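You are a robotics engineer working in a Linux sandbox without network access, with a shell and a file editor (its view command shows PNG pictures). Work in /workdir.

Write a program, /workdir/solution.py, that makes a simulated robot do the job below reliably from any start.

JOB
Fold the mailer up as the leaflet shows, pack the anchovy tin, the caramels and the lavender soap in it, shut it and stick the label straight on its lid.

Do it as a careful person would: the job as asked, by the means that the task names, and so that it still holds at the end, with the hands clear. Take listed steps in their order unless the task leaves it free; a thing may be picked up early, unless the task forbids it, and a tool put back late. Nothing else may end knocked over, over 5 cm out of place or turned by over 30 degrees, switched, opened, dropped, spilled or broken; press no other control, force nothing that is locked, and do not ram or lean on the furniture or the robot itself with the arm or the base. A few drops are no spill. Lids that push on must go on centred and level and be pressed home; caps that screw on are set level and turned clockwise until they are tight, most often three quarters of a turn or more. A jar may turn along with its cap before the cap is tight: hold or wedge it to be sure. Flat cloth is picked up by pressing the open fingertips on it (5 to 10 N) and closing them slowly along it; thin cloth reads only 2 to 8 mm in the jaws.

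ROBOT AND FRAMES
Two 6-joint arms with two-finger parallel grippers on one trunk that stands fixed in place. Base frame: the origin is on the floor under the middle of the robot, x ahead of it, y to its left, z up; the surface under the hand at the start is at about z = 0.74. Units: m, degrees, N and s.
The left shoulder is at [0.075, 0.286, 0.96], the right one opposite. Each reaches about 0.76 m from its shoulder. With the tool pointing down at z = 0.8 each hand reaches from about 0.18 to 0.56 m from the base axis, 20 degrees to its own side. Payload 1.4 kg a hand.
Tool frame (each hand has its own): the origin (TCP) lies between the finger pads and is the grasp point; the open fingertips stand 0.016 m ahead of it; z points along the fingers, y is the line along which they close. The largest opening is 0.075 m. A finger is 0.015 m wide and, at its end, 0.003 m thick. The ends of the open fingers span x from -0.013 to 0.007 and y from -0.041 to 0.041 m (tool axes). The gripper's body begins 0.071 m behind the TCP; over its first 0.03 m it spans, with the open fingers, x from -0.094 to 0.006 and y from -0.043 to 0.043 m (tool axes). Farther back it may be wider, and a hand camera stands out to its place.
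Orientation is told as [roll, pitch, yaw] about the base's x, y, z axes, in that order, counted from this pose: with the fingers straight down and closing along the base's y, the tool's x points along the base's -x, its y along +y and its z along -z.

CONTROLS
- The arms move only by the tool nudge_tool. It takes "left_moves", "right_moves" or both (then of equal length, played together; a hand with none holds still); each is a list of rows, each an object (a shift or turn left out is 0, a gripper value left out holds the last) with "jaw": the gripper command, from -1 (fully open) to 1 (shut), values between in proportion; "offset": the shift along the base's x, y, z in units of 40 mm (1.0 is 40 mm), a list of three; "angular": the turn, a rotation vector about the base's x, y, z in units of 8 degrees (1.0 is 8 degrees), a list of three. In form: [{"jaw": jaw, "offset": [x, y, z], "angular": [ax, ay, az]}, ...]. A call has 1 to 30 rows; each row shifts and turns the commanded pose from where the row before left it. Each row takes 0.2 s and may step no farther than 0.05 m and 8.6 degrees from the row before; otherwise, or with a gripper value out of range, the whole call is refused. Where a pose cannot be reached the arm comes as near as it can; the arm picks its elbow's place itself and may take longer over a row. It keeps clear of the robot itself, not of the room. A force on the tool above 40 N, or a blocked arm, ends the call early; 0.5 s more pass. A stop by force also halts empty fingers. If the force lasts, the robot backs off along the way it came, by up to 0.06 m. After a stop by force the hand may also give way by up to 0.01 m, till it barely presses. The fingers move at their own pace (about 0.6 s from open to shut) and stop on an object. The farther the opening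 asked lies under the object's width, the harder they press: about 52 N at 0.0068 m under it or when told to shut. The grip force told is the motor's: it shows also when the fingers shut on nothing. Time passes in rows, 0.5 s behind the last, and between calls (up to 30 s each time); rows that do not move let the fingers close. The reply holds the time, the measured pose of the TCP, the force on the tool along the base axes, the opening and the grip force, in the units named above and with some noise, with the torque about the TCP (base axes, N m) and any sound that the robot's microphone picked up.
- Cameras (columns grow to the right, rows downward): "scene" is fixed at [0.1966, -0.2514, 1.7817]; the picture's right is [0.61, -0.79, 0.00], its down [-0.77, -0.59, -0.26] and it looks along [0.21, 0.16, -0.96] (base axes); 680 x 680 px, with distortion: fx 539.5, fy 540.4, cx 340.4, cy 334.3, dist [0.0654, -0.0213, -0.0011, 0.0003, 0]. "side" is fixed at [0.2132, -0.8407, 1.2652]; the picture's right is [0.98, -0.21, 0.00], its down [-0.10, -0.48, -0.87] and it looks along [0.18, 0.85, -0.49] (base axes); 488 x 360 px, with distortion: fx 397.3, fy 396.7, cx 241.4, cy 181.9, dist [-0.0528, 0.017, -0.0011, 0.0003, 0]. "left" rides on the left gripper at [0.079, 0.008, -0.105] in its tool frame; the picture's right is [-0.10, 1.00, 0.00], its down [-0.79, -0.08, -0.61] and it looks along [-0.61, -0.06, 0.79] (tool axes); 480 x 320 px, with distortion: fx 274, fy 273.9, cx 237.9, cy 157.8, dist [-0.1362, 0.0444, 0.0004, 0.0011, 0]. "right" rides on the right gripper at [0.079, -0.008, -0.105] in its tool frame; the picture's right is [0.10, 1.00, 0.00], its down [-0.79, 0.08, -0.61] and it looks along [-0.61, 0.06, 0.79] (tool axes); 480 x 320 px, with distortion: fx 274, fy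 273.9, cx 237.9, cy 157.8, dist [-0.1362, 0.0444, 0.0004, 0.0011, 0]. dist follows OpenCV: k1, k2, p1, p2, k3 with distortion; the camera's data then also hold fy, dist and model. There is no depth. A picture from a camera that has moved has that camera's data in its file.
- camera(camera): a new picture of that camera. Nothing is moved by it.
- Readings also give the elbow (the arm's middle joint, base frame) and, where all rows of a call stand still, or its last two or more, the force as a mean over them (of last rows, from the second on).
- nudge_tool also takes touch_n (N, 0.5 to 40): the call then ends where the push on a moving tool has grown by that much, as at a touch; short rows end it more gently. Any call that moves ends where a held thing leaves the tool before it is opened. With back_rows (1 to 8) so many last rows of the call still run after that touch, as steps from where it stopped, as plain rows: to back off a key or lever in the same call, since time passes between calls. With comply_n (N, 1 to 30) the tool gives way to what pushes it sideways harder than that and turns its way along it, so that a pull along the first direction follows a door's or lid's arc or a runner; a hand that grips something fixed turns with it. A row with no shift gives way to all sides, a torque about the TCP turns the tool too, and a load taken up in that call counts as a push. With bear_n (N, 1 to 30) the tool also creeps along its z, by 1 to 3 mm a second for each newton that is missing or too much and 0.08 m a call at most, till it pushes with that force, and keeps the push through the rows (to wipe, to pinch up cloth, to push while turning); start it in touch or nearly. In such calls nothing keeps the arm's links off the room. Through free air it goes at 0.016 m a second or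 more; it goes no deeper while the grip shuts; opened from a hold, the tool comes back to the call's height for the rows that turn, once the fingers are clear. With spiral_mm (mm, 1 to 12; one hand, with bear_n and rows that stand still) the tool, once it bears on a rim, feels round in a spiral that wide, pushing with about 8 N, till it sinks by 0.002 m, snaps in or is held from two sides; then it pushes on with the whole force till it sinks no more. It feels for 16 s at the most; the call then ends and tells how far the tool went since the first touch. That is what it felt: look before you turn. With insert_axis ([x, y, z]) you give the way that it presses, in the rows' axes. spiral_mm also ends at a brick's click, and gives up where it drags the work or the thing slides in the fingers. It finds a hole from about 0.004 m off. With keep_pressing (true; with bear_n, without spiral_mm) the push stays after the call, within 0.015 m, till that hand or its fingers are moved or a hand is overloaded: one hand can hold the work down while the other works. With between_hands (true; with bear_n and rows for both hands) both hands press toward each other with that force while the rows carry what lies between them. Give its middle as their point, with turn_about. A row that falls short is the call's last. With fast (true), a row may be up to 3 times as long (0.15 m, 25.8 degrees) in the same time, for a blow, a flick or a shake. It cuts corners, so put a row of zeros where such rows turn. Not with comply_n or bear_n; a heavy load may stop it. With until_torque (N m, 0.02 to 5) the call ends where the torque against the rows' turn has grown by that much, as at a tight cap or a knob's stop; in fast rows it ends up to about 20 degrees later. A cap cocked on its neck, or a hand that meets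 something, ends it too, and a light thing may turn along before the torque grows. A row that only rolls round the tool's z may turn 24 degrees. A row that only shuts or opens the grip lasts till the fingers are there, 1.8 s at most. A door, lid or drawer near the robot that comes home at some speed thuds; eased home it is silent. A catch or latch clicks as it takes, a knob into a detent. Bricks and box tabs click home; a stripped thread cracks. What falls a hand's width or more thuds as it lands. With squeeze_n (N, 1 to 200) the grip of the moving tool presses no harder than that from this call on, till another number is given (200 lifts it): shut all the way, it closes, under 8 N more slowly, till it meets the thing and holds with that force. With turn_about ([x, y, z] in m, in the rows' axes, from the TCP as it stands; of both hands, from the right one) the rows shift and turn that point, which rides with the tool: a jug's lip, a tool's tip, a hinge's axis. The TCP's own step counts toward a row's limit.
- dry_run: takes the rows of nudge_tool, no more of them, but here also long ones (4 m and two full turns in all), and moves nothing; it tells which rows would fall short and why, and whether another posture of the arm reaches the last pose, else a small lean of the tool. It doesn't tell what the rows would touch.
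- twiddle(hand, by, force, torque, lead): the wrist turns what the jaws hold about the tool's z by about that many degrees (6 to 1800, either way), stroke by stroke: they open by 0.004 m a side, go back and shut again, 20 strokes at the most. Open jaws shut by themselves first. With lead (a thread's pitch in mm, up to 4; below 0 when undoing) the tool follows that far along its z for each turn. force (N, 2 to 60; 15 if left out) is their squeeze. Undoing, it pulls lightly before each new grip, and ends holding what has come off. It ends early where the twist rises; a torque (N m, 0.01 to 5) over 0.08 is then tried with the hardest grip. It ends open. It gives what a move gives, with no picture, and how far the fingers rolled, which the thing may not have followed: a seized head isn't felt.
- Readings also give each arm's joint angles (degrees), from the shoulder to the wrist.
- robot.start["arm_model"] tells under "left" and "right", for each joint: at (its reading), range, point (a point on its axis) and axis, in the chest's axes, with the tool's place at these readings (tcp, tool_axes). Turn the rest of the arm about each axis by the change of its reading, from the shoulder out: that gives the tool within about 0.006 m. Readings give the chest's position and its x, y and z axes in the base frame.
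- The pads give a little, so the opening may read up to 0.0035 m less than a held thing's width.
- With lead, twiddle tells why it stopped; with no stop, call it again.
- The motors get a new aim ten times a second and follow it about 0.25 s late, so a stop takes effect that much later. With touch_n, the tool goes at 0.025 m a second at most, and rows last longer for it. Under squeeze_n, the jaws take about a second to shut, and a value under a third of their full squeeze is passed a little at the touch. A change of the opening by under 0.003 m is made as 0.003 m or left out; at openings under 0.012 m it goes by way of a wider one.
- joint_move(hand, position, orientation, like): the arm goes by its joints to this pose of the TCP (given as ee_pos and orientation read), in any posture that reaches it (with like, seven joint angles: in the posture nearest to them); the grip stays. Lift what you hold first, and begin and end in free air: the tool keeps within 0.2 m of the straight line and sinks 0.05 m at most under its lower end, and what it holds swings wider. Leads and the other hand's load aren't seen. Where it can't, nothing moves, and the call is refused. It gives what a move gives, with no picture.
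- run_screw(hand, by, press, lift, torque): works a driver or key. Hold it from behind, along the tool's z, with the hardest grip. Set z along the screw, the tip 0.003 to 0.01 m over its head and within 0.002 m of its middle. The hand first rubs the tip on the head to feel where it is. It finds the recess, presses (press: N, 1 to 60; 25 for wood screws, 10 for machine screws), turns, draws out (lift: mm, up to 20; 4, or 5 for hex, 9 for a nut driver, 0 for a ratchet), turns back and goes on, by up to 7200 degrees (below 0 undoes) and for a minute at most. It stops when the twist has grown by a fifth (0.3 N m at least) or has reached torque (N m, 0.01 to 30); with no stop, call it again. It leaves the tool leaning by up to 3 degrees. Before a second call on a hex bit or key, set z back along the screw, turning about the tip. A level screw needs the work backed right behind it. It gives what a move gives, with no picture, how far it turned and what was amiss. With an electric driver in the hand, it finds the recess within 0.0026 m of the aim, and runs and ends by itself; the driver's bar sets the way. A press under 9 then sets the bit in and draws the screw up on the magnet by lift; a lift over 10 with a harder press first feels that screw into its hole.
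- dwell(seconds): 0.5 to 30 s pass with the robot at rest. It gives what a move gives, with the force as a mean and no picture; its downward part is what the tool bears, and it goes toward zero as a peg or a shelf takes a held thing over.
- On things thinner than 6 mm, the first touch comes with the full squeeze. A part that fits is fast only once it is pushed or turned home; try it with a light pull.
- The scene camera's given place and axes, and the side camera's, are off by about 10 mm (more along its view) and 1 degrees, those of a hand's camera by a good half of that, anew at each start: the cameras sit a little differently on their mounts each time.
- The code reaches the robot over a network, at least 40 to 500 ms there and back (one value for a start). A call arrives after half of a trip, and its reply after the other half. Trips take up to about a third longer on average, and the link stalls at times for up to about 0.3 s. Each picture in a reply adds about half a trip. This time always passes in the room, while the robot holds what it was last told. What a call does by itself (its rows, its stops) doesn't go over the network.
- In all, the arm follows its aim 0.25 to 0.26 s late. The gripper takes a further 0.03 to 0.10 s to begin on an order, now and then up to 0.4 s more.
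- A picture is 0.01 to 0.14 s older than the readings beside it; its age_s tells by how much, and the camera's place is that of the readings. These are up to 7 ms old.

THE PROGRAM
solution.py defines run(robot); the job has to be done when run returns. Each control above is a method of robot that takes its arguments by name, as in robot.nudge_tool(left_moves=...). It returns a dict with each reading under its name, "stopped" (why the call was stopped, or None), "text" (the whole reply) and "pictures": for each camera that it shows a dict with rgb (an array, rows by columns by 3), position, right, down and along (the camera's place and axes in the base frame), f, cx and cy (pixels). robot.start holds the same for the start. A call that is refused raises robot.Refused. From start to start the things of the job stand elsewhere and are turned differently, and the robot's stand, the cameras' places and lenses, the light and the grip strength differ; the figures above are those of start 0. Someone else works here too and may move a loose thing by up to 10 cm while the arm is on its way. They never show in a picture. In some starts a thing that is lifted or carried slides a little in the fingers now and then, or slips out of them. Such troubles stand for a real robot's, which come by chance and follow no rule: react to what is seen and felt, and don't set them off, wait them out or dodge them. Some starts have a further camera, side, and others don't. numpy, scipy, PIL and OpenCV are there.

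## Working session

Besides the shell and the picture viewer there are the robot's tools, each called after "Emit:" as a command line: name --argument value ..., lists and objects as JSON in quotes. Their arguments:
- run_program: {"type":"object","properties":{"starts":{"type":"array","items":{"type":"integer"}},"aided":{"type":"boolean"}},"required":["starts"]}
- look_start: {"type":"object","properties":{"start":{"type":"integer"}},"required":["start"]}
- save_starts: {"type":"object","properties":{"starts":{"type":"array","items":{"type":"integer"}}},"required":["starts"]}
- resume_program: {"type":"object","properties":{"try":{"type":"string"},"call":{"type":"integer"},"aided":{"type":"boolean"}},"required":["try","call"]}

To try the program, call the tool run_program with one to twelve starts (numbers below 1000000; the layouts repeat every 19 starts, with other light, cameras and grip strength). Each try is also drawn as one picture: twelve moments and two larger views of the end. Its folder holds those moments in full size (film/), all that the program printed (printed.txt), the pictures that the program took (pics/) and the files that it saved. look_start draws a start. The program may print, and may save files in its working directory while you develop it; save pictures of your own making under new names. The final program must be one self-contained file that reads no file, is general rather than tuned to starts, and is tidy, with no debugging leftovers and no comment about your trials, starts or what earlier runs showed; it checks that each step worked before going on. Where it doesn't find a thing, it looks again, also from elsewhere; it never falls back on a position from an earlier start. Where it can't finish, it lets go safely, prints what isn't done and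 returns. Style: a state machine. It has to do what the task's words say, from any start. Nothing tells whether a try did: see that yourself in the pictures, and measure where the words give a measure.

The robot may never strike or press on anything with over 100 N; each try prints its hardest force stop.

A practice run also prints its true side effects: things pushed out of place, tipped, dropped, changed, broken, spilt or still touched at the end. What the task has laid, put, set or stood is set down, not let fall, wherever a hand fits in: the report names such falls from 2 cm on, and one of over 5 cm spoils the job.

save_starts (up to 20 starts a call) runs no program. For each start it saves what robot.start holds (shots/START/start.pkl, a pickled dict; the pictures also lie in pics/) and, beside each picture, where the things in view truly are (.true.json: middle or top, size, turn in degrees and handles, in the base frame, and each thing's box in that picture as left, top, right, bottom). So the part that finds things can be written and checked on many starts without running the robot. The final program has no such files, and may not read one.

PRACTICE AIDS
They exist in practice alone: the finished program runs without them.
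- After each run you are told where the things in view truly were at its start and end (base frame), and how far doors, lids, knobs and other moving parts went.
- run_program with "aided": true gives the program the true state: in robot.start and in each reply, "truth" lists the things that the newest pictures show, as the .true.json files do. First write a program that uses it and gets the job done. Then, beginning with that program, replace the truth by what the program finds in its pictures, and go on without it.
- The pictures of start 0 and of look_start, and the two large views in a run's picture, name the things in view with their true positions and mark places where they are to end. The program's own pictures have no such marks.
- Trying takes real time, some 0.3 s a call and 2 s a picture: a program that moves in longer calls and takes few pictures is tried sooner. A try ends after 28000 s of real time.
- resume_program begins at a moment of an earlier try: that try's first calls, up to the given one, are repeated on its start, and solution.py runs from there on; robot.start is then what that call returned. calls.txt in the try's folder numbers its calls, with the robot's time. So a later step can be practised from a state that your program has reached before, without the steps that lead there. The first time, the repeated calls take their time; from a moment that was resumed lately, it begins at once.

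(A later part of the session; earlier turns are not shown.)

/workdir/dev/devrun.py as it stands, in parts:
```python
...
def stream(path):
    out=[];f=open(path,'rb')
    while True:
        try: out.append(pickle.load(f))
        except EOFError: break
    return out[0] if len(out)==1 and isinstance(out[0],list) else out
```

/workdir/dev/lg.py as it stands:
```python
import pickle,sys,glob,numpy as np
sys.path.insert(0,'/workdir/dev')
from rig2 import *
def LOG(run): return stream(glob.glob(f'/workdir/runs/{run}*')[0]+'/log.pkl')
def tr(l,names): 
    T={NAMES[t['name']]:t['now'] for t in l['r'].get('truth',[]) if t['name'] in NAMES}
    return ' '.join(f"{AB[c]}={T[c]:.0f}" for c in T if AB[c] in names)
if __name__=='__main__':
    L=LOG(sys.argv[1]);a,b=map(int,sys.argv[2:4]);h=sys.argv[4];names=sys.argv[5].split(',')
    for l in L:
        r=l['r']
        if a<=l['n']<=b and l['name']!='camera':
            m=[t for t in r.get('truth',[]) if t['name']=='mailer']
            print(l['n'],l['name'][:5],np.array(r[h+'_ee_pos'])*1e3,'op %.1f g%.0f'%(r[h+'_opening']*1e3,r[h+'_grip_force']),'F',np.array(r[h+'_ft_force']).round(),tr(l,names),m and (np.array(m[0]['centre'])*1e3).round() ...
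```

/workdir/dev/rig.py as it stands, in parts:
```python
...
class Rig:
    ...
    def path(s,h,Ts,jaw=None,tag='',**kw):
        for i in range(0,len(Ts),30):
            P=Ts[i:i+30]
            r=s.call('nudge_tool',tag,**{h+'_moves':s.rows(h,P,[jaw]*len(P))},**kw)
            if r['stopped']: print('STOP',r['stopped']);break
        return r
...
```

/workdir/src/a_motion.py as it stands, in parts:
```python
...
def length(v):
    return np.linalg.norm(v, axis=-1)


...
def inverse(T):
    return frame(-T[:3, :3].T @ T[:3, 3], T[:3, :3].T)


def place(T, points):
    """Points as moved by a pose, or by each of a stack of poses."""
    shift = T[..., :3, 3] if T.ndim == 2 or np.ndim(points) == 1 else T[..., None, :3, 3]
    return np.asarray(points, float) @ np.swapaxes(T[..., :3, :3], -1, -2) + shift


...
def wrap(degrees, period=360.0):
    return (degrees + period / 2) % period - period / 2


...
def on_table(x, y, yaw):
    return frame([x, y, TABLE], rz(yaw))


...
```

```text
truly, at the start (base frame, m): mailer middle [0.378, 0.157, 0.741], turned -87.0 degrees; anchovy tin middle [0.54, 0.411, 0.749], turned -138.0 degrees; mailer inside top [0.382, 0.158, 0.743], turned -87.0 degrees; caramels middle [0.525, 0.599, 0.749], turned 34.0 degrees; lavender soap middle [0.454, -0.16, 0.749], turned 96.0 degrees; label middle [0.571, -0.074, 0.815], turned -104.0 degrees; mailer left inner wall middle [0.366, 0.356, 0.741], turned to 0.0 degrees (shut 90.0, open 0.0); mailer left wall top middle [0.368, 0.322, 0.741], turned to 0.0 degrees (shut 90.0, open 0.0); mailer left outer wall middle [0.37, 0.287, 0.741], turned to -0.0 degrees (shut 90.0, open 0.0); mailer left front ear middle [0.282, 0.273, 0.741], turned to -0.0 degrees (shut 90.0, open 0.0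); mailer left back ear middle [0.46, 0.284, 0.741], turned to 0.0 degrees (shut 90.0, open 0.0); mailer front wall middle [0.288, 0.152, 0.741], turned to 0.0 degrees (shut 90.0, open 0.0); mailer left lid wing middle [0.551, 0.278, 0.741], turned to 0.0 degrees (shut 90.0, open 0.0); mailer back wall middle [0.469, 0.163, 0.741], turned to -0.0 degrees (shut 90.0, open 0.0); mailer lid middle [0.557, 0.168, 0.741], turned to -0.0 degrees (shut 90.0, open 0.0); mailer right front ear middle [0.296, 0.031, 0.741], turned to -0.0 degrees (shut 90.0, open 0.0)
truly, at the end (base frame, m): mailer middle [0.406, -0.005, 0.741], turned -92.0 degrees; anchovy tin middle [0.404, 0.051, 0.752], turned 178.0 degrees; mailer inside top [0.41, -0.005, 0.743], turned -92.0 degrees; lavender soap middle [0.405, -0.01, 0.752], turned -179.0 degrees; label middle [0.571, -0.074, 0.815], turned -104.0 degrees; mailer right wall top middle [0.402, -0.1, 0.804], turned to 92.7 degrees (shut 90.0, open 0.0); mailer left wall top middle [0.409, 0.09, 0.804], turned to 93.9 degrees (shut 90.0, open 0.0); mailer right lid wing middle [0.401, -0.092, 0.792], turned to 88.8 degrees (shut 90.0, open 0.0); mailer right outer wall middle [0.402, -0.103, 0.773], turned to 89.6 degrees (shut 90.0, open 0.0); mailer left lid wing middle [0.407, 0.082, 0.792], turned to 91.4 degrees (shut 90.0, open 0.0); mailer right inner wall middle [0.402, -0.096, 0.773], turned to 86.7 degrees (shut 90.0, open 0.0); mailer left outer wall middle [0.409, 0.094, 0.773], turned to 89.6 degrees (shut 90.0, open 0.0); mailer left inner wall middle [0.409, 0.087, 0.773], turned to 85.4 degrees (shut 90.0, open 0.0); mailer tuck flap middle [0.351, -0.003, 0.797], turned to 96.8 degrees (shut 90.0, open 0.0); mailer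 lid middle [0.409, -0.005, 0.815], turned to 80.3 degrees (shut 90.0, open 0.0); mailer front wall middle [0.346, -0.003, 0.773], turned to 89.2 degrees (shut 90.0, open 0.0)
truly, parts that move: mailer left inner wall turns from 90 (shut) to 0 (open) degrees: 0 at the start, 0 to 108.3 on the way, 85.4 at the end; mailer left wall top turns from 90 (shut) to 0 (open) degrees: 0 at the start, 0 to 98.8 on the way, 93.9 at the end; mailer left outer wall turns from 90 (shut) to 0 (open) degrees: -0 at the start, -0 to 90.4 on the way, 89.6 at the end; mailer left front ear turns from 90 (shut) to 0 (open) degrees: -0 at the start, -15 to 143.1 on the way, 89.5 at the end; mailer left back ear turns from 90 (shut) to 0 (open) degrees: 0 at the start, -16.7 to 138.8 on the way, 90 at the end; mailer front wall turns from 90 (shut) to 0 (open) degrees: 0 at the start, -0.2 to 142.1 on the way, 89.2 at the end; mailer left lid wing turns from 90 (shut) to 0 (open) degrees: 0 at the start, -6.1 to 154 on the way, 91.4 at the end; mailer back wall turns from 90 (shut) to 0 (open) degrees: -0 at the start, -0 to 101.1 on the way, 89.1 at the end

start 11: the program ran to its end; ended at 1923 s after 1217 calls; force stops 0; side effects: none; picture: runs/095_start11/film.png
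truly, at the start (base frame, m): mailer middle [0.373, 0.103, 0.741], turned -38.0 degrees; anchovy tin middle [0.471, 0.585, 0.749], turned -140.0 degrees; mailer inside top [0.376, 0.106, 0.743], turned -38.0 degrees; caramels middle [0.285, 0.364, 0.749], turned 105.0 degrees; lavender soap middle [0.427, -0.344, 0.749], turned -38.0 degrees; label middle [0.627, -0.211, 0.815], turned -119.0 degrees; mailer left lid wing middle [0.396, 0.313, 0.741], turned to 0.0 degrees (shut 90.0, open 0.0); mailer left inner wall middle [0.216, 0.225, 0.741], turned to 0.0 degrees (shut 90.0, open 0.0); mailer left back ear middle [0.332, 0.248, 0.741], turned to 0.0 degrees (shut 90.0, open 0.0); mailer left wall top middle [0.243, 0.204, 0.741], turned to 0.0 degrees (shut 90.0, open 0.0); mailer left outer wall middle [0.27, 0.183, 0.741], turned to -0.0 degrees (shut 90.0, open 0.0)
truly, at the end (base frame, m): anchovy tin middle [0.384, 0.043, 0.752], turned 172.0 degrees; mailer inside top [0.378, -0.013, 0.743], turned -98.0 degrees; lavender soap middle [0.379, -0.019, 0.752], turned -8.0 degrees; label middle [0.377, -0.035, 0.816], turned -98.0 degrees; label feeder middle [0.659, -0.229, 0.777], turned -119.0 degrees; mailer back wall middle [0.432, -0.02, 0.773], turned to 90.5 degrees (shut 90.0, open 0.0); mailer right wall top middle [0.361, -0.107, 0.804], turned to 92.7 degrees (shut 90.0, open 0.0); mailer right outer wall middle [0.361, -0.11, 0.773], turned to 89.6 degrees (shut 90.0, open 0.0); mailer left wall top middle [0.387, 0.082, 0.804], turned to 93.3 degrees (shut 90.0, open 0.0); mailer left lid wing middle [0.383, 0.074, 0.792], turned to 91.8 degrees (shut 90.0, open 0.0); mailer left outer wall middle [0.388, 0.085, 0.773], turned to 89.6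 degrees (shut 90.0, open 0.0); mailer lid middle [0.376, -0.012, 0.815], turned to 78.9 degrees (shut 90.0, open 0.0); mailer tuck flap middle [0.32, -0.005, 0.797], turned to 98.6 degrees (shut 90.0, open 0.0); mailer front wall middle [0.316, -0.004, 0.773], turned to 89.6 degrees (shut 90.0, open 0.0); leaflet middle [0.789, 0.09, 0.873], turned -95.0 degrees
truly, parts that move: mailer left lid wing turns from 90 (shut) to 0 (open) degrees: 0 at the start, -5.2 to 154.4 on the way, 91.8 at the end; mailer left inner wall turns from 90 (shut) to 0 (open) degrees: 0 at the start, 0 to 107 on the way, 86.1 at the end; mailer left back ear turns from 90 (shut) to 0 (open) degrees: 0 at the start, -28.6 to 142.5 on the way, 90 at the end; mailer left wall top turns from 90 (shut) to 0 (open) degrees: 0 at the start, -0.1 to 98.2 on the way, 93.3 at the end; mailer left outer wall turns from 90 (shut) to 0 (open) degrees: -0 at the start, -0 to 90.4 on the way, 89.6 at the end; mailer tuck flap turns from 90 (shut) to 0 (open) degrees: -0 at the start, -0.7 to 116.7 on the way, 98.6 at the end; mailer lid turns from 90 (shut) to 0 (open) degrees: -0 at the start, -16.2 to 80 on the way, 78.9 at the end; mailer back wall turns from 90 (shut) to 0 (open) degrees: -0 at the start, -0 to 100 on the way, 90.5 at the end
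/workdir/src/c_sight.py:365: RuntimeWarning: divide by zero encountered in divide
  shape = np.where(shape > 0, 0.5 / (shape > 0).sum(), shape * 0.5 / (shape < 0).sum()).astype(np.float32)

start 13: the program ran to its end; ended at 348 s after 188 calls; force stops 0; side effects: none; picture: runs/095_start13/film.png
truly, at the start (base frame, m): mailer middle [0.41, 0.092, 0.741], turned 36.0 degrees; anchovy tin middle [0.361, 0.457, 0.749], turned 150.0 degrees; mailer inside top [0.408, 0.096, 0.743], turned 36.0 degrees; caramels middle [0.493, 0.484, 0.749], turned 135.0 degrees; lavender soap middle [0.268, -0.131, 0.749], turned 137.0 degrees; label middle [0.583, -0.142, 0.815], turned -89.0 degrees; mailer lid middle [0.304, 0.237, 0.741], turned to -0.0 degrees (shut 90.0, open 0.0); mailer back wall middle [0.357, 0.166, 0.741], turned to -0.0 degrees (shut 90.0, open 0.0); mailer tuck flap middle [0.254, 0.306, 0.741], turned to -0.0 degrees (shut 90.0, open 0.0); mailer right lid wing middle [0.393, 0.303, 0.741], turned to 0.0 degrees (shut 90.0, open 0.0); mailer left lid wing middle [0.215, 0.173, 0.741], turned to 0.0 degrees (shut 90.0, open 0.0); mailer right back ear middle [0.456, 0.236, 0.741], turned to 0.0 degrees (shut 90.0, open 0.0); mailer left back ear middle [0.26, 0.093, 0.741], turned to 0.0 degrees (shut 90.0, open 0.0); mailer right outer wall middle [0.515, 0.169, 0.741], turned to -0.0 degrees (shut 90.0, open 0.0); mailer left outer wall middle [0.305, 0.016, 0.741], turned to -0.0 degrees (shut 90.0, open 0.0); mailer right wall top middle [0.543, 0.19, 0.741], turned to 0.0 degrees (shut 90.0, open 0.0)
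truly, at the end (base frame, m): mailer middle [0.386, 0.108, 0.742], turned -20.0 degrees; anchovy tin middle [0.361, 0.457, 0.749], turned 150.0 degrees; mailer inside top [0.388, 0.112, 0.743], turned -20.0 degrees; caramels middle [0.493, 0.484, 0.749], turned 135.0 degrees; lavender soap middle [0.268, -0.131, 0.749], turned 137.0 degrees; label middle [0.583, -0.142, 0.815], turned -89.0 degrees; mailer left lid wing middle [0.343, 0.315, 0.742], turned to 0.0 degrees (shut 90.0, open 0.0); mailer left back ear middle [0.302, 0.233, 0.742], turned to 0.0 degrees (shut 90.0, open 0.0); mailer lid middle [0.447, 0.277, 0.741], turned to 0.0 degrees (shut 90.0, open 0.0); mailer tuck flap middle [0.476, 0.357, 0.741], turned to -0.0 degrees (shut 90.0, open 0.0); mailer front wall middle [0.356, 0.023, 0.741], turned to 0.0 degrees (shut 90.0, open 0.0); mailer back wall middle [0.417, 0.193, 0.742], turned to -0.0 degrees (shut 90.0, open 0.0); mailer right front ear middle [0.47, -0.017, 0.742], turned to 0.0 degrees (shut 90.0, open 0.0); mailer left wall top middle [0.231, 0.164, 0.742], turned to 0.0 degrees (shut 90.0, open 0.0); mailer left outer wall middle [0.264, 0.152, 0.742], turned to 0.0 degrees (shut 90.0, open 0.0); mailer left inner wall middle [0.199, 0.175, 0.742], turned to -0.0 degrees (shut 90.0, open 0.0)
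truly, parts that move: mailer lid turns from 90 (shut) to 0 (open) degrees: -0 at the start, -0 to -0 on the way, 0 at the end; mailer back wall turns from 90 (shut) to 0 (open) degrees: -0 at the start, -0 to -0 on the way, -0 at the end; mailer tuck flap turns from 90 (shut) to 0 (open) degrees: -0 at the start, -0 to -0 on the way, -0 at the end; mailer right lid wing turns from 90 (shut) to 0 (open) degrees: 0 at the start, 0 to 0 on the way, 0 at the end; mailer left lid wing turns from 90 (shut) to 0 (open) degrees: 0 at the start, 0 to 0 on the way, 0 at the end; mailer right back ear turns from 90 (shut) to 0 (open) degrees: 0 at the start, 0 to 0 on the way, 0 at the end; mailer left back ear turns from 90 (shut) to 0 (open) degrees: 0 at the start, 0 to 0 on the way, 0 at the end; mailer right outer wall turns from 90 (shut) to 0 (open) degrees: -0 at the start, -0 to -0 on the way, -0 at the end
```

```bash
cd /workdir; for s in 0 2 3 8 9; do echo "## $s"; grep -E "!!|^While|END|Not done|The mailer|Traceback" runs/095_start$s/trace.txt | cut -c1-220; done
```

```text
## 0
  !! the anchovy tin has moved ['arrange', 'clear', 'clear_away', 'drag', 'near_good']
While arranging: the anchovy tin has moved
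The mailer is folded, packed, shut and labelled.
END None 1096 3108s 16:04 BW=91 FW=89 LBE=90? LFE=90? LIW=86 LLW=89 LOW=90 LWT=94 L=91 RBE=90? RFE=90? RIW=86 RLW=96 ROW=90 RWT=93 TF=88 | 396 -85 741 y9 t0
## 2
  !! the label isn't on the lid ['drive', 'advance', 'working', 'stick_label', 'expect']
While working: the label isn't on the lid
  !! the label feeder has moved ['drive', 'advance', 'working', 'stick_label', 'peel_label']
While working: the label feeder has moved
  !! the label feeder has moved ['drive', 'advance', 'working', 'stick_label', 'peel_label']
While working: the label feeder has moved
  !! the label feeder has moved ['drive', 'advance', 'working', 'stick_label', 'peel_label']
While working: the label feeder has moved
  !! the label feeder has moved ['drive', 'advance', 'working', 'stick_label', 'peel_label']
While working: the label feeder has moved
  !! the label feeder has moved ['drive', 'advance', 'working', 'stick_label', 'peel_label']
While working: the label feeder has moved
  !! the label feeder has moved ['drive', 'advance', 'working', 'stick_label', 'peel_label']
While working: the label feeder has moved
  !! the label feeder has moved ['drive', 'advance', 'working', 'stick_label', 'peel_label']
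While working: the label feeder has moved
  !! the label feeder has moved ['drive', 'advance', 'working', 'stick_label', 'peel_label']
While working: the label feeder has moved
END recovering 1277 3488s 16:10 BW=91 FW=89 LBE=90? LFE=90? LIW=86 LLW=89 LOW=90 LWT=93 L=91 RBE=90? RFE=90? RIW=87 RLW=94 ROW=90 RWT=93 TF=88 | 406 -13 741 y-7 t0
## 3
  !! the caramels has moved ['arrange', 'clear', 'clear_away', 'drag', 'near_good']
While arranging: the caramels has moved
  !! stopped in row 3 (right hand): the arm was blocked (hand on something outside); the commanded pose is now the measured one ['swing', 'follow', 'follow', 'send', 'play']
While working: stopped in row 3 (right hand): the arm was blocked (hand on something outside); the commanded pose is now the measured one
  !! stopped in row 3 (right hand): the arm was blocked (hand on something outside); the commanded pose is now the measured one ['swing', 'follow', 'follow', 'send', 'play']
While working: stopped in row 3 (right hand): the arm was blocked (hand on something outside); the commanded pose is now the measured one
  !! stopped in row 2 (left hand): the force on the tool passed its limit at 40 N (the readings are from after the stop); the commanded pose is now the measured one ['go', 'go', 'follow', 'send', 'play']
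  !! the label isn't on the lid ['drive', 'advance', 'working', 'stick_label', 'expect']
While working: the label isn't on the lid
  !! the label feeder has moved ['drive', 'advance', 'working', 'stick_label', 'peel_label']
While working: the label feeder has moved
  !! the label feeder has moved ['drive', 'advance', 'working', 'stick_label', 'peel_label']
While working: the label feeder has moved
  !! the label feeder has moved ['drive', 'advance', 'working', 'stick_label', 'peel_label']
While working: the label feeder has moved
  !! the label feeder has moved ['drive', 'advance', 'working', 'stick_label', 'peel_label']
While working: the label feeder has moved
  !! the label feeder has moved ['drive', 'advance', 'working', 'stick_label', 'peel_label']
While working: the label feeder has moved
END recovering 1464 4543s 16:28 BW=91 FW=89 LBE=90? LFE=90? LIW=85 LLW=96 LOW=90 LWT=94 L=91 RBE=90? RFE=90? RIW=86 RLW=95? ROW=90 RWT=93 TF=88 | 376 -3 741 y-12 t0
## 8
  !! the right hand can't reach [ 0.5 -0.1  0.8] ['arrange', 'slide', 'take_along', 'follow', 'plan']
While arranging: the right hand can't reach [ 0.5 -0.1  0.8]
  !! stopped in row 5 (left hand): the held thing left the tool; the commanded pose is now the measured one ['rise', 'go', 'follow', 'send', 'play']
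While working: stopped in row 5 (left hand): the held thing left the tool; the commanded pose is now the measured one
The mailer is folded, packed, shut and labelled.
END None 1271 3774s 16:14 BW=91 FW=89 LBE=90? LFE=90? LIW=86 LLW=95 LOW=90 LWT=94 L=91 RBE=90? RFE=90? RIW=87 RLW=90 ROW=90 RWT=93 TF=88 | 373 -4 741 y-5 t0
## 9
  !! the anchovy tin has moved ['advance', 'working', 'pack', 'pick', 'near_good']
While working: the anchovy tin has moved
The mailer is folded, packed, shut and labelled.
END None 1059 2979s 16:01 BW=91 FW=89 LBE=90? LFE=90? LIW=86 LLW=95 LOW=90 LWT=93 L=91 RBE=90? RFE=90? RIW=87 RLW=89 ROW=90 RWT=93 TF=88 | 404 -8 741 y-3 t0
```

```bash
cd /workdir; for s in 1 4 6 7 10 11 13; do echo "## $s"; grep -E "!!|==.*(lid|label)|END|Not done|The mailer|Traceback" runs/095_start$s/trace.txt | cut -c1-200; done
```

```text
## 1
  !! the right hand can't reach [0.5 0.1 0.8] ['arrange', 'slide', 'take_along', 'follow', 'plan']
  !! the right hand can't reach [0.5 0.1 0.8] ['arrange', 'slide', 'take_along', 'follow', 'plan']
  !! stopped in row 7 (right hand): the arm was blocked (hand on something outside); the commanded pose is now the measured one ['swing', 'follow', 'follow', 'send', 'play']
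  !! stopped in row 3 (right hand): the arm was blocked (hand on something outside); the commanded pose is now the measured one ['swing', 'follow', 'follow', 'send', 'play']
END arranging 290 1080s 15:30 BW=32 FW=5 | 357 158 742 y37 t0
## 4
  !! stopped in row 7 (right hand): the arm was blocked (hand on something outside); the commanded pose is now the measured one ['swing', 'follow', 'follow', 'send', 'play']
  !! stopped in row 7 (right hand): the arm was blocked (hand on something outside); the commanded pose is now the measured one ['swing', 'follow', 'follow', 'send', 'play']
  !! stopped in row 7 (right hand): the arm was blocked (hand on something outside); the commanded pose is now the measured one ['swing', 'follow', 'follow', 'send', 'play']
  !! stopped in row 7 (right hand): the arm was blocked (hand on something outside); the commanded pose is now the measured one ['swing', 'follow', 'follow', 'send', 'play']
END arranging 446 1286s 15:33  | 365 186 742 y42 t0
## 6
  !! stopped in row 4 (right hand): the force on the tool passed its limit at 44 N (the readings are from after the stop); the commanded pose is now the measured one ['roll_side', 'follow', 'follow', 
  !! stopped in row 4 (right hand): the force on the tool passed its limit at 43 N (the readings are from after the stop); the commanded pose is now the measured one ['roll_side', 'follow', 'follow', 
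  !! stopped in row 4 (right hand): the force on the tool passed its limit at 43 N (the readings are from after the stop); the commanded pose is now the measured one ['roll_side', 'follow', 'follow', 
END arranging 812 2337s 15:51 BW=84 FW=84 LBE=80 LFE=82 RBE=88? RFE=83 RIW=68 ROW=51 RWT=19 | 409 -15 742 y8 t0
## 7
  !! the right hand can't reach [0.5 0.  0.8] ['arrange', 'slide', 'take_along', 'follow', 'plan']
  !! the right hand has no room at [ 0.6 -0.2  0.8] ['pack', 'pick', 'near_good', 'travel', 'route']
  [1205] == shut the lid (110,)
  !! the left hand can't reach [0.4 0.1 0.8] ['arrange', 'slide', 'take_along', 'follow', 'plan']
  !! the left hand can't reach [0.4 0.1 0.8] ['arrange', 'slide', 'take_along', 'follow', 'plan']
  !! the left hand can't reach [0.4 0.1 0.8] ['arrange', 'slide', 'take_along', 'follow', 'plan']
  !! stopped in row 21 (right hand): the force on the tool passed its limit at 40 N (the readings are from after the stop); the commanded pose is now the measured one ['travel', 'go', 'follow', 'send'
END arranging 1322 4205s 16:21 BW=91 FW=90 LBE=90? LFE=90? LIW=86 LLW=92 LOW=90 LWT=93 L=92 RBE=90? RFE=90? RIW=87 RLW=91 ROW=90 RWT=92 TF=88 | 376 -9 741 y-7 t0
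## 10
  !! stopped in row 6 (left hand): the held thing left the tool; the commanded pose is now the measured one ['rise', 'go', 'follow', 'send', 'play']
  !! the anchovy tin has slipped out ['advance', 'working', 'pack', 'put', 'expect']
  [1097] == shut the lid (110,)
  [1128] == shut the lid (110,)
  [1157] == shut the lid (110,)
  [1186] == shut the lid (110,)
END arranging 1213 3417s 16:09 BW=89? FW=89 LBE=90? LFE=90? LIW=85 LLW=91 LOW=90 LWT=94 L=80 RBE=90? RFE=90? RIW=87 RLW=89 ROW=90 RWT=93 TF=97 | 406 -5 741 y-2 t0
## 11
  !! the lavender soap has moved ['advance', 'working', 'pack', 'pick', 'near_good']
  [1031] == shut the lid (110,)
  [1061] == stick the label on (50, 0)
  !! the label isn't on the lid ['drive', 'advance', 'working', 'stick_label', 'expect']
  [1101] == stick the label on (50, 0)
  !! the label feeder has moved ['drive', 'advance', 'working', 'stick_label', 'peel_label']
  [1119] == stick the label on (50, 0)
  !! the label feeder has moved ['drive', 'advance', 'working', 'stick_label', 'peel_label']
  [1137] == stick the label on (50, 0)
  !! the label feeder has moved ['drive', 'advance', 'working', 'stick_label', 'peel_label']
  [1155] == stick the label on (50, 0)
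  !! the label feeder has moved ['drive', 'advance', 'working', 'stick_label', 'peel_label']
  [1173] == stick the label on (50, 0)
  !! the label feeder has moved ['drive', 'advance', 'working', 'stick_label', 'peel_label']
  [1191] == stick the label on (50, 0)
  !! the label feeder has moved ['drive', 'advance', 'working', 'stick_label', 'peel_label']
  [1209] == stick the label on (50, 0)
  !! the label feeder has moved ['drive', 'advance', 'working', 'stick_label', 'peel_label']
END recovering 1217 3589s 16:11 BW=90 FW=90 LBE=90? LFE=90? LIW=86? LLW=92 LOW=90 LWT=93 L=79 RBE=90? RFE=90? RIW=87? RLW=91? ROW=90 RWT=93 TF=99 | 374 -12 741 y-8 t0
## 13
  !! an arm fell short of its path ['arrange', 'slide', 'take_along', 'follow', 'send']
  !! an arm fell short of its path ['arrange', 'slide', 'take_along', 'follow', 'send']
  !! an arm fell short of its path ['arrange', 'slide', 'take_along', 'follow', 'send']
  !! an arm fell short of its path ['arrange', 'slide', 'take_along', 'follow', 'send']
END arranging 188 666s 15:22  | 386 108 742 y70 t0
```

```bash
cd /workdir; for s in 10 11 9; do echo "## $s"; awk '/== crease the tuck/{p=1} p' runs/095_start$s/trace.txt | grep -v "locate\|^---" | cut -c1-170 | awk '/== shut/{n++} /== stick/{n=9} n<2' | head -42; done
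```

```text
## 10
  [1062] == crease the tuck flap (105,)
  [1063] room l 14
  [1067] SEE mailer  386 -2 y-1.5 err -13 4 0.5 LI=90(85) 0.2s
  [1070] room r 22
  [1073] SEE mailer  383 -2 y-1.5 err -16 4 0.5 LI=90(85) 0.1s
  [1079] pinched 0.0023 r [ 63.5  -1.  188.2] miss [0.9 1.  4.1] felt [-0.3 -0.4  1. ]
  [1080] bent (-3, 28, 2.2) r [ 53.7  -1.8 187.7] miss [5.8 1.8 3.3] felt [ 4.9  1.6 -1.9]
  [1081] bent (-10, 66, 3.0) r [ 72.   -0.4 183.9] miss [-4.1  0.4  0.9] felt [-1.3 -1.8  3.8]
  [1082] bent (-22, 105, 3.4) r [ 95.1  -2.2 173.7] miss [-6.3  2.2 -1.2] felt [-1.6 -1.4  1.3]
  [1084] bent (-8, 78, 1.2) r [ 65.2  -0.9 182.2] miss [-2.7  0.9  0.4] felt [-0.5 -0.4  0.4]
  [1085] bent (2, 58, -0.5) r [ 43.7  -1.  183.3] miss [-0.1  1.   2.4] felt [ 0.2  0.5 -1.4]
  [1090] room l 83
  [1092] room r 88
  [1097] SEE mailer  386 -2 y-1.0 err -14 4 1.0 L=2 T=53(53) LI=90(85) 0.3s
  [1097] scan lid 2 4 2
  [1097] scan tuck 53 52 0
  [1097] SEE mailer  386 -2 y-1.0 err -14 4 1.0 LI=90(85) 0.3s
  [1097] rooms [11.]
  [1097] == shut the lid (110,)
  [1098] room r 7
  [1102] SEE mailer  386 -2 y-0.7 err -14 4 1.3 LI=90(85) 0.2s
  [1106] forked [2, 63, 36, -14, 16] 0.0494 r [ 47.2  15.4 193.3] miss [ 0.2 -0.4  1.4] felt [ 0.2 -0.  -1.2]
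  [1107] forked [6, 80, 35, -2, 14] 0.0494 r [ 36.9  14.8 180.2] miss [0.2 0.2 2. ] felt [ 0.2 -0.5 -2.6]
  [1108] forked [9, 96, 34, 12, 7] 0.0433 r [ 32.   14.9 169.6] miss [-2.4  0.1 -0.8] felt [ 0.5 -0.2 -2.8]
  [1109] forked [12, 102, 34, 22, 0] 0.0376 r [ 27.3  15.1 162. ] miss [-4.9 -0.1 -2.2] felt [ 0.6  0.5 -5.2]
  [1110] forked [30, 104, 34, 24, 0] 0.038 r [ -8.7  12.  139. ] miss [4.3 3.  3.5] felt [ 0.2 -0.2 -3.9]
  [1111] forked [45, 105, 34, 26, 0] 0.038 r [-25.9  12.2 120.2] miss [4.5 2.8 2.3] felt [ 0.8  0.1 -3.4]
  [1112] forked [56, 110, 34, 27, 0] 0.038 r [-36.1  12.  101. ] miss [6.9 3.  4.4] felt [ 1.7  0.  -3. ]
   [1113] STOPPED stopped in row 3 (right hand): the held thing left the tool; the commanded pose is now the measured one
  [1115] forked [69, 110, 33, 27, 0] 0.0376 r [-39.5  10.5  77.5] miss [3.3 4.5 7.5] felt [ 1.2  0.2 -2.8]
  [1116] forked [73, 75, 27, 26, 0] 0.0448 r [-40.4  12.8  83.1] miss [-5.3  2.2  0.8] felt [-1.2  0.7 -3.8]
  [1117] forked [81, 25, 22, 25, 0] 0.0479 r [-44.6  13.2  80.3] miss [-7.9  1.8 -1.4] felt [-1.9  0.4 -2. ]
  [1118] forked [91, -8, 22, 24, 0] 0.0445 r [-43.7  13.4  80.7] miss [-10.7   1.6 -15.1] felt [ -0.    3.2 -12.9]
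  [1123] room r 91
  [1128] SEE mailer  388 -3 y-1.2 err -14 4 0.8 L=91(80) T=90(98) LI=90(85) 0.3s
  [1128] scan lid 91 84 6
  [1128] SEE mailer  388 -3 y-1.2 err -14 4 0.8 L=80(80) T=93(98) LI=90(85) 0.3s
  [1128] scan tuck 93 96 2
  [1128] SEE mailer  388 -3 y-1.2 err -14 4 0.8 T=99(98) LI=90(85) 0.3s
  [1128] rooms [9.9]
  [1128] station for 2 steps
## 11
  [998] == crease the tuck flap (105,)
  [999] room l 14
  [1003] SEE mailer  389 -7 y-1.5 err 1 2 0.5 0.2s
  [1006] room r 22
  [1009] SEE mailer  388 -8 y-1.6 err 0 1 0.4 0.1s
  [1013] pinched 0.0022 r [ 63.7  -1.6 192.3] miss [ 0.8  1.6 -0. ] felt [ 0.4  0.6 -0.6]
  [1014] bent (-3, 28, 2.2) r [ 53.2  -2.5 191.1] miss [ 6.2  2.5 -0. ] felt [ 5.4  2.3 -3.4]
  [1015] bent (-10, 66, 3.0) r [ 71.2  -1.8 184.8] miss [-3.2  1.8  0. ] felt [-2.6 -2.8  5. ]
  [1016] bent (-22, 105, 3.4) r [ 93.8  -2.9 172.2] miss [-5.   2.9  0.3] felt [-1.7 -1.7  1.9]
  [1018] bent (-8, 78, 1.2) r [ 63.8  -2.2 182.4] miss [-1.3  2.2  0.2] felt [ 1.5  0.6 -0.3]
  [1019] bent (2, 58, -0.5) r [ 44.4  -1.8 184.9] miss [-0.8  1.8  0.8] felt [-2.1 -0.7  0.1]
  [1024] room l 83
  [1026] room r 87
  [1031] SEE mailer  389 -8 y-1.4 err 1 1 -0.4 T=57(57) 0.3s
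  [1031] scan lid -2 0 2
  [1031] scan tuck 57 52 0
  [1031] SEE mailer  389 -8 y-1.4 err 1 1 -0.4 0.3s
  [1031] rooms [19.9]
  [1031] == shut the lid (110,)
  [1032] room r 5
  [1036] SEE mailer  389 -8 y-1.3 err 1 1 -0.3 0.2s
  [1040] forked [2, 63, 36, -14, 16] 0.0493 r [ 48.6  14.8 193.2] miss [-1.2  0.2  1.5] felt [ 0.4  0.6 -2.1]
  [1041] forked [6, 80, 35, -2, 14] 0.0493 r [ 39.2  14.4 181.2] miss [-2.1  0.6  1.1] felt [ 0.3  0.1 -2.9]
  [1042] forked [9, 96, 34, 12, 7] 0.0451 r [ 33.3  14.6 167.6] miss [-3.8  0.4  1.2] felt [ 0.9  0.2 -2.8]
  [1043] forked [12, 102, 34, 22, 0] 0.0384 r [ 30.2  14.6 158. ] miss [-7.8  0.4  1.8] felt [ 0.3  0.3 -3.6]
  [1044] forked [30, 104, 34, 24, 0] 0.0386 r [ -6.5   9.3 140. ] miss [2.1 5.7 2.5] felt [-0.1  0.5 -4. ]
  [1045] forked [45, 105, 34, 26, 0] 0.0389 r [-23.1   9.6 124.2] miss [ 1.6  5.4 -1.7] felt [ 1.3  1.7 -5.6]
   [1046] STOPPED stopped in row 4 (right hand): the held thing left the tool; the commanded pose is now the measured one
  [1047] forked [56, 110, 34, 27, 0] 0.0367 r [-32.   11.  105.3] miss [2.8 4.  0.1] felt [ 2.9  1.9 -6.4]
  [1048] forked [69, 110, 33, 27, 0] 0.0364 r [-42.4  11.   75. ] miss [ 6.3  4.  10. ] felt [ 2.3  0.5 -2.9]
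  [1049] forked [73, 75, 27, 26, 0] 0.0423 r [-36.1  15.7  84.6] miss [-9.6 -0.7 -0.7] felt [-2.7 -0.4 -1.3]
  [1050] forked [81, 25, 22, 25, 0] 0.0454 r [-43.6  14.9  80.3] miss [-8.9  0.1 -1.4] felt [-1.5  0.5 -1.9]
  [1051] forked [91, -8, 22, 24, 0] 0.0451 r [-43.3  14.7  80.7] miss [-11.2   0.3 -15.2] felt [  0.2   3.6 -12.2]
  [1056] room r 88
  [1061] SEE mailer  393 -8 y-2.6 err 1 1 0.4 L=91(80) T=90(98) 0.3s
  [1061] scan lid 91 80 -17
  [1061] SEE mailer  393 -8 y-2.6 err 1 1 0.4 L=91(80) T=90(98) 0.3s
  [1061] rooms [22.]
## 9
  [935] == crease the tuck flap (105,)
  [936] room l 14
  [940] SEE mailer  391 -8 y-1.4 err -13 -0 0.6 LI=90(86) 0.2s
  [943] room r 22
  [946] SEE mailer  390 -8 y-1.5 err -14 -0 0.5 LI=90(86) 0.1s
  [950] pinched 0.0024 r [ 61.4  -1.6 187.5] miss [3.  1.6 4.8] felt [0.5 0.2 0.6]
  [951] bent (-3, 28, 2.2) r [ 51.8  -3.1 187.2] miss [7.6 3.1 3.8] felt [ 4.4  1.3 -1.5]
  [952] bent (-10, 66, 3.0) r [ 68.2  -2.3 183.5] miss [-0.2  2.3  1.4] felt [ 1.8 -0.4  0.6]
  [953] bent (-22, 105, 3.4) r [ 90.6  -3.9 174.8] miss [-1.8  3.9 -2.3] felt [ 2.4  0.2 -0.1]
  [955] bent (-8, 78, 1.2) r [ 61.1  -2.4 182.3] miss [1.5 2.4 0.3] felt [ 4.9  2.1 -2.8]
  [956] bent (2, 58, -0.5) r [ 44.2  -1.9 183.8] miss [-0.6  1.9  1.9] felt [-1.2 -0.2 -0.3]
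  [961] room l 88
  [963] room r 92
  [968] SEE mailer  392 -7 y-1.2 err -12 1 0.8 L=1 T=56(56) LI=90(86) 0.3s
  [968] scan lid 1 4 3
  [968] scan tuck 56 52 1
  [968] SEE mailer  392 -7 y-1.2 err -12 1 0.8 LI=90(86) 0.3s
  [968] rooms [11.8]
  [968] == shut the lid (110,)
  [969] room r 8
  [973] SEE mailer  392 -7 y-1.0 err -12 1 1.0 LI=90(86) 0.2s
  [977] forked [2, 63, 36, -14, 16] 0.0478 r [ 43.6  12.9 188.9] miss [3.8 2.1 5.8] felt [ 0.3 -0.1 -0.6]
  [978] forked [6, 80, 35, -2, 14] 0.0509 r [ 35.   12.5 176.6] miss [2.2 2.5 5.7] felt [ 0.7  0.1 -2.5]
  [979] forked [9, 96, 34, 12, 7] 0.0439 r [ 30.8  12.7 166.4] miss [-1.2  2.3  2.4] felt [ 1.   0.4 -2.9]
  [980] forked [12, 102, 34, 22, 0] 0.0384 r [ 28.7  14.8 157.2] miss [-6.4  0.2  2.6] felt [ 0.6  0.  -2.2]
  [981] forked [30, 104, 34, 24, 0] 0.0386 r [ -7.1  10.6 135.1] miss [2.7 4.4 7.4] felt [ 0.1  0.2 -2.4]
  [982] forked [45, 105, 34, 26, 0] 0.0389 r [-22.4  10.4 118.9] miss [1.  4.6 3.7] felt [ 0.5  0.6 -3.2]
   [983] STOPPED stopped in row 4 (right hand): the held thing left the tool; the commanded pose is now the measured one
  [984] forked [56, 110, 34, 27, 0] 0.036 r [-32.1   9.6  99.5] miss [2.8 5.4 5.9] felt [-0.1 -0.5 -2.2]
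  [985] forked [69, 110, 33, 27, 0] 0.0362 r [-40.2   8.4  73.7] miss [ 4.1  6.6 11.3] felt [-3.3 -2.7  3.5]
  [986] forked [73, 75, 27, 26, 0] 0.0427 r [-38.3  15.8  81.5] miss [-7.4 -0.8  2.4] felt [-2.5 -0.6 -1. ]
  [987] forked [81, 25, 22, 25, 0] 0.047 r [-45.5  15.   75.2] miss [-7.  -0.   3.7] felt [-2.4 -1.2  1.3]
  [988] forked [91, -8, 22, 24, 0] 0.0468 r [-48.6  13.8  64.5] miss [-5.9  1.2  1.1] felt [-0.9 -0.3 -3.6]
  [993] room r 94
  [998] SEE mailer  392 -8 y-2.1 err -12 0 0.9 L=94(91) T=90(88) LI=90(86) 0.3s
  [998] scan lid 94 84 -11
  [998] SEE mailer  392 -8 y-2.1 err -12 0 0.9 LI=90(86) 0.3s
  [998] rooms [22.]
```

```bash
cd /workdir; cat > dev/goods.py <<'E'
import sys; sys.path.insert(0,'/workdir/dev')
from lg import *
for d in sorted(glob.glob(f'/workdir/runs/{sys.argv[1]}*')):
    L=stream(d+'/log.pkl');T={};out={}
    for l in L:
        for t in l['r'].get('truth',[]): T[t['name']]=t
        fresh={t['name'] for t in l['r'].get('truth',[])}
        for g in GOODS:
            if g in fresh and 'mailer' in fresh:
                m=T['mailer'];M=on_table(*m['centre'][:2],m['yaw']+90);p=place(inverse(M),T[g]['centre'])
                if abs(p[0])<.06 and abs(p[1])<.1 and p[2]<.04: out[g]='%s[%d] %.0f %.0f %.0f y%.0f t%.0f'%(g[:3],l['n'],*p*1e3,wrap(T[g]['yaw']-m['yaw']-90,180),T[g]['tilt'])
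    print(d.split('/')[-1],' | '.join(out.values()))
E
python3 dev/goods.py 095; python3 dev/goods.py 094
```

```text
095_start0 anc[1032] 1 55 12 y0 t0 | car[1032] 0 -55 12 y1 t0 | lav[1032] 0 -4 12 y0 t0
095_start1 
095_start10 anc[1213] -4 56 12 y0 t0 | car[1126] 3 -68 12 y1 t0 | lav[1213] -1 -5 12 y3 t0
095_start11 anc[1215] 2 56 12 y0 t0 | car[1100] 1 -69 12 y0 t0 | lav[1215] 6 -6 12 y0 t0
095_start13 
095_start2 anc[1099] 6 55 12 y0 t0 | car[1099] 1 -57 12 y0 t0 | lav[1099] -2 -4 12 y0 t0
095_start3 anc[1372] -4 55 12 y-1 t0 | car[1339] -7 -56 12 y1 t0 | lav[1372] 3 -3 12 y0 t0
095_start4 
095_start6 
095_start7 anc[1265] -4 57 12 y1 t0 | car[1273] -1 -56 12 y0 t0 | lav[1266] 1 -3 12 y-1 t0
095_start8 anc[1207] 2 54 12 y-1 t0 | car[1207] -6 -57 12 y1 t0 | lav[1207] -1 -6 12 y0 t0
095_start9 anc[996] 0 55 12 y0 t0 | car[996] 3 -56 12 y2 t0 | lav[996] 2 -5 12 y2 t0
094_start5 anc[984] 1 54 12 y1 t0 | car[984] -1 -56 12 y3 t0 | lav[984] 4 -5 12 y1 t0
```

```bash
cd /workdir; for s in 10 11 9; do echo "## $s"; awk '/== pack the caram/{p=1} /== fold the right wing/{p=0} p' runs/095_start$s/trace.txt | grep -v "locate\|^---\|SEE mailer\|room" | cut -c1-170 | head -42; done; cat > dev/goods2.py <<'E'
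import sys; sys.path.insert(0,'/workdir/dev')
from lg import *
L=LOG(sys.argv[1]);T={};last={}
for l in L:
    for t in l['r'].get('truth',[]): T[t['name']]=t
    fresh={t['name'] for t in l['r'].get('truth',[])}
    for g in GOODS:
        if g in fresh:
            m=T['mailer'];M=on_table(*m['centre'][:2],m['yaw']+90);p=place(inverse(M),T[g]['centre'])
            if abs(p[0])<.06 and abs(p[1])<.1 and 'mailer' in fresh and length(p-last.get(g,0))>.003: last[g]=p;print('%s[%d] %.0f %.0f %.0f y%.0f t%.0f'%(g[:3],l['n'],*p*1e3,wrap(T[g]['yaw']-m['yaw']-90,180),T[g]['tilt']),end=' | ')
print()
E
for s in 10 11 9; do python3 dev/goods2.py 095_start$s; done
```

```text
## 10
  [904] == pack the caramels ('caramels',)
  [908] SEE caramels  504 601 y34.8 err -21 2 0.8 0.1s
  [912] SEE caramels  504 601 y34.5 err -21 2 0.5 0.0s
  [915] gripped 0.0414 l [ 95.5 605.1   5.6] miss [-0.1  0.1  0.4] felt [-0.3 -0.2  0.5]
  [925] set 0.0414 l [ -1.8 -54.    8.4] miss [ 2.8 -2.   3.9] felt [-0.   0.2 -0.4]
  [932] SEE caramels  387 -55 y-1.8 err -12 5 0.2 0.0s
  [939] == pack the lavender soap ('lavender soap',)
  [943] SEE lavender soap  550 -453 y96.2 err -10 6 1.2 0.0s
  [947] SEE lavender soap  551 -453 y96.1 err -9 6 1.1 0.1s
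  [952] gripped 0.0395 r [ 176.  -443.3    4.6] miss [2.2 1.  1.4] felt [0.  0.3 0.4]
  [964] set 0.0395 r [ 1.  -2.   5.9] miss [ 0.  -1.   2.9] felt [-0.3 -0.4 -1.8]
  [971] SEE lavender soap  386 -8 y0.3 err -15 4 -0.7 0.1s
## 11
  [820] == pack the caramels ('caramels',)
  [824] SEE caramels  285 364 y105.4 err 0 -0 0.4 0.1s
  [828] SEE caramels  287 365 y105.4 err 2 1 0.4 0.0s
  [831] gripped 0.0414 l [-110.5  367.     5.8] miss [-0.6 -0.   0.2] felt [ 0.  -0.   0.5]
  [844] set 0.0414 l [ -0.8 -52.9  11.3] miss [ 1.8 -3.1  1.1] felt [ 0.4 -0.6 -2.1]
  [851] SEE caramels  389 -59 y-1.7 err 1 0 0.3 0.1s
  [858] == pack the lavender soap ('lavender soap',)
  [862] SEE lavender soap  428 -340 y141.4 err 1 4 -0.6 0.1s
  [866] search lavender soap 0.83
  [866] SEE lavender soap  517 -299 y139.9 err 1 4 -1.1 0.2s
  !! the lavender soap has moved ['advance', 'working', 'pack', 'pick', 'near_good']
While working: the lavender soap has moved
  [877] SEE feeder  625 -206 y-28.8 err -2 5 0.2 0.1s
  [877] SEE lavender soap  516 -298 y140.4 err -0 5 -0.6 0.1s
  [877] == pack the lavender soap ('lavender soap',)
  [881] SEE lavender soap  516 -298 y140.9 err 0 5 -0.1 0.1s
  [885] SEE lavender soap  517 -299 y141.3 err 1 4 0.3 0.1s
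  [888] gripped 0.0395 r [ 130.  -285.3    4.4] miss [ 1.1 -1.9  1.6] felt [ 0.1 -0.3 -0.2]
  [900] set 0.0395 r [ 0.9 -5.9  7.3] miss [0.1 2.9 1.5] felt [-0.1  0.4 -1.5]
  [907] SEE lavender soap  397 -13 y-0.9 err 1 2 0.1 0.1s
## 9
  [756] == pack the caramels ('caramels',)
  [760] SEE caramels  619 181 y17.2 err -14 1 0.2 0.1s
  [764] SEE caramels  619 181 y17.1 err -14 1 0.1 0.0s
  [767] lags [1.7 2.2]
  [767] dragged l [168.4 235.4  21.2] miss [ 1.7  2.3 -0.9] felt [-1.3  1.6 -4.2]
  [775] SEE caramels  574 220 y16.3 err -14 0 0.3 0.1s
  [780] SEE caramels  574 221 y16.5 err -14 1 0.5 0.0s
  [785] gripped 0.0413 l [170.  233.7   3.8] miss [ 1.3 -0.4  2.2] felt [-0.5 -0.   0.8]
  [797] set 0.0413 l [ -1.2 -52.7   9.9] miss [ 2.2 -3.2  2.4] felt [ 0.2 -0.4 -1.4]
  [804] SEE caramels  394 -61 y-1.5 err -11 1 0.5 0.1s
  [811] == pack the lavender soap ('lavender soap',)
  [815] SEE lavender soap  354 -423 y20.2 err -8 1 0.2 0.0s
  [819] SEE lavender soap  354 -422 y20.1 err -8 2 0.1 0.0s
  [824] gripped 0.0396 r [ -30.1 -415.6    5.1] miss [ 0.1 -1.5  0.9] felt [-0.3 -0.3  0.7]
  [835] set 0.0396 r [-0.5 -3.3  9.3] miss [ 1.5  0.3 -0.5] felt [ 0.3  0.  -1.6]
  [842] search lavender soap 1.05
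  [842] SEE lavender soap  395 -13 y-0.7 err -12 1 0.3 0.3s
anc[881] -1 53 97 y-1 t0 | anc[886] 0 55 19 y0 t10 | anc[889] -2 55 23 y0 t10 | anc[890] -3 56 16 y0 t10 | anc[891] -2 56 12 y0 t0 | car[918] 5 -61 99 y-1 t1 | car[923] 2 -53 26 y-1 t10 | car[925] 1 -51 15 y0 t10 | car[926] -0 -54 12 y0 t0 | lav[955] 0 -2 98 y1 t1 | car[960] 1 -50 18 y-1 t18 | lav[960] -2 -9 28 y1 t4 | car[961] 1 -36 26 y-1 t70 | lav[961] 2 2 18 y0 t3 | car[962] 0 -42 26 y4 t75 | lav[962] -1 -6 17 y0 t2 | lav[963] 0 -7 20 y0 t2 | lav[964] 1 -3 12 y1 t1 | car[965] 2 -67 12 y1 t0 | lav[966] 0 -6 12 y3 t0 | 
anc[797] 1 54 95 y-1 t1 | anc[802] 1 53 20 y-1 t10 | anc[803] 6 50 23 y0 t10 | anc[804] 2 55 22 y0 t10 | anc[805] 5 53 26 y0 t10 | anc[806] 4 54 17 y0 t11 | anc[807] 4 55 12 y-1 t0 | car[834] 2 -59 99 y-1 t1 | car[840] 1 -55 23 y-1 t10 | car[844] 1 -52 15 y0 t9 | car[845] 1 -52 12 y0 t0 | lav[891] 2 -3 93 y0 t5 | car[896] 1 -38 24 y-1 t46 | lav[896] 8 3 26 y0 t1 | lav[897] 5 -3 17 y0 t2 | lav[898] 7 -5 18 y0 t2 | car[900] 1 -43 26 y3 t75 | lav[900] 7 -6 12 y0 t1 | car[901] 1 -66 12 y0 t0 | 
anc[735] 2 49 97 y-1 t1 | anc[739] 5 52 97 y-1 t1 | anc[741] 5 52 24 y-1 t9 | anc[742] 1 54 16 y-1 t10 | anc[743] 2 54 12 y-1 t0 | car[788] 5 -57 95 y-1 t0 | car[793] 1 -52 19 y-1 t9 | car[795] 4 -54 23 y-1 t10 | car[797] 3 -52 15 y-1 t9 | car[798] 2 -54 12 y0 t0 | lav[827] 4 -2 95 y0 t2 | lav[832] 3 -5 21 y0 t2 | lav[835] 2 -4 13 y0 t1 | 
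```

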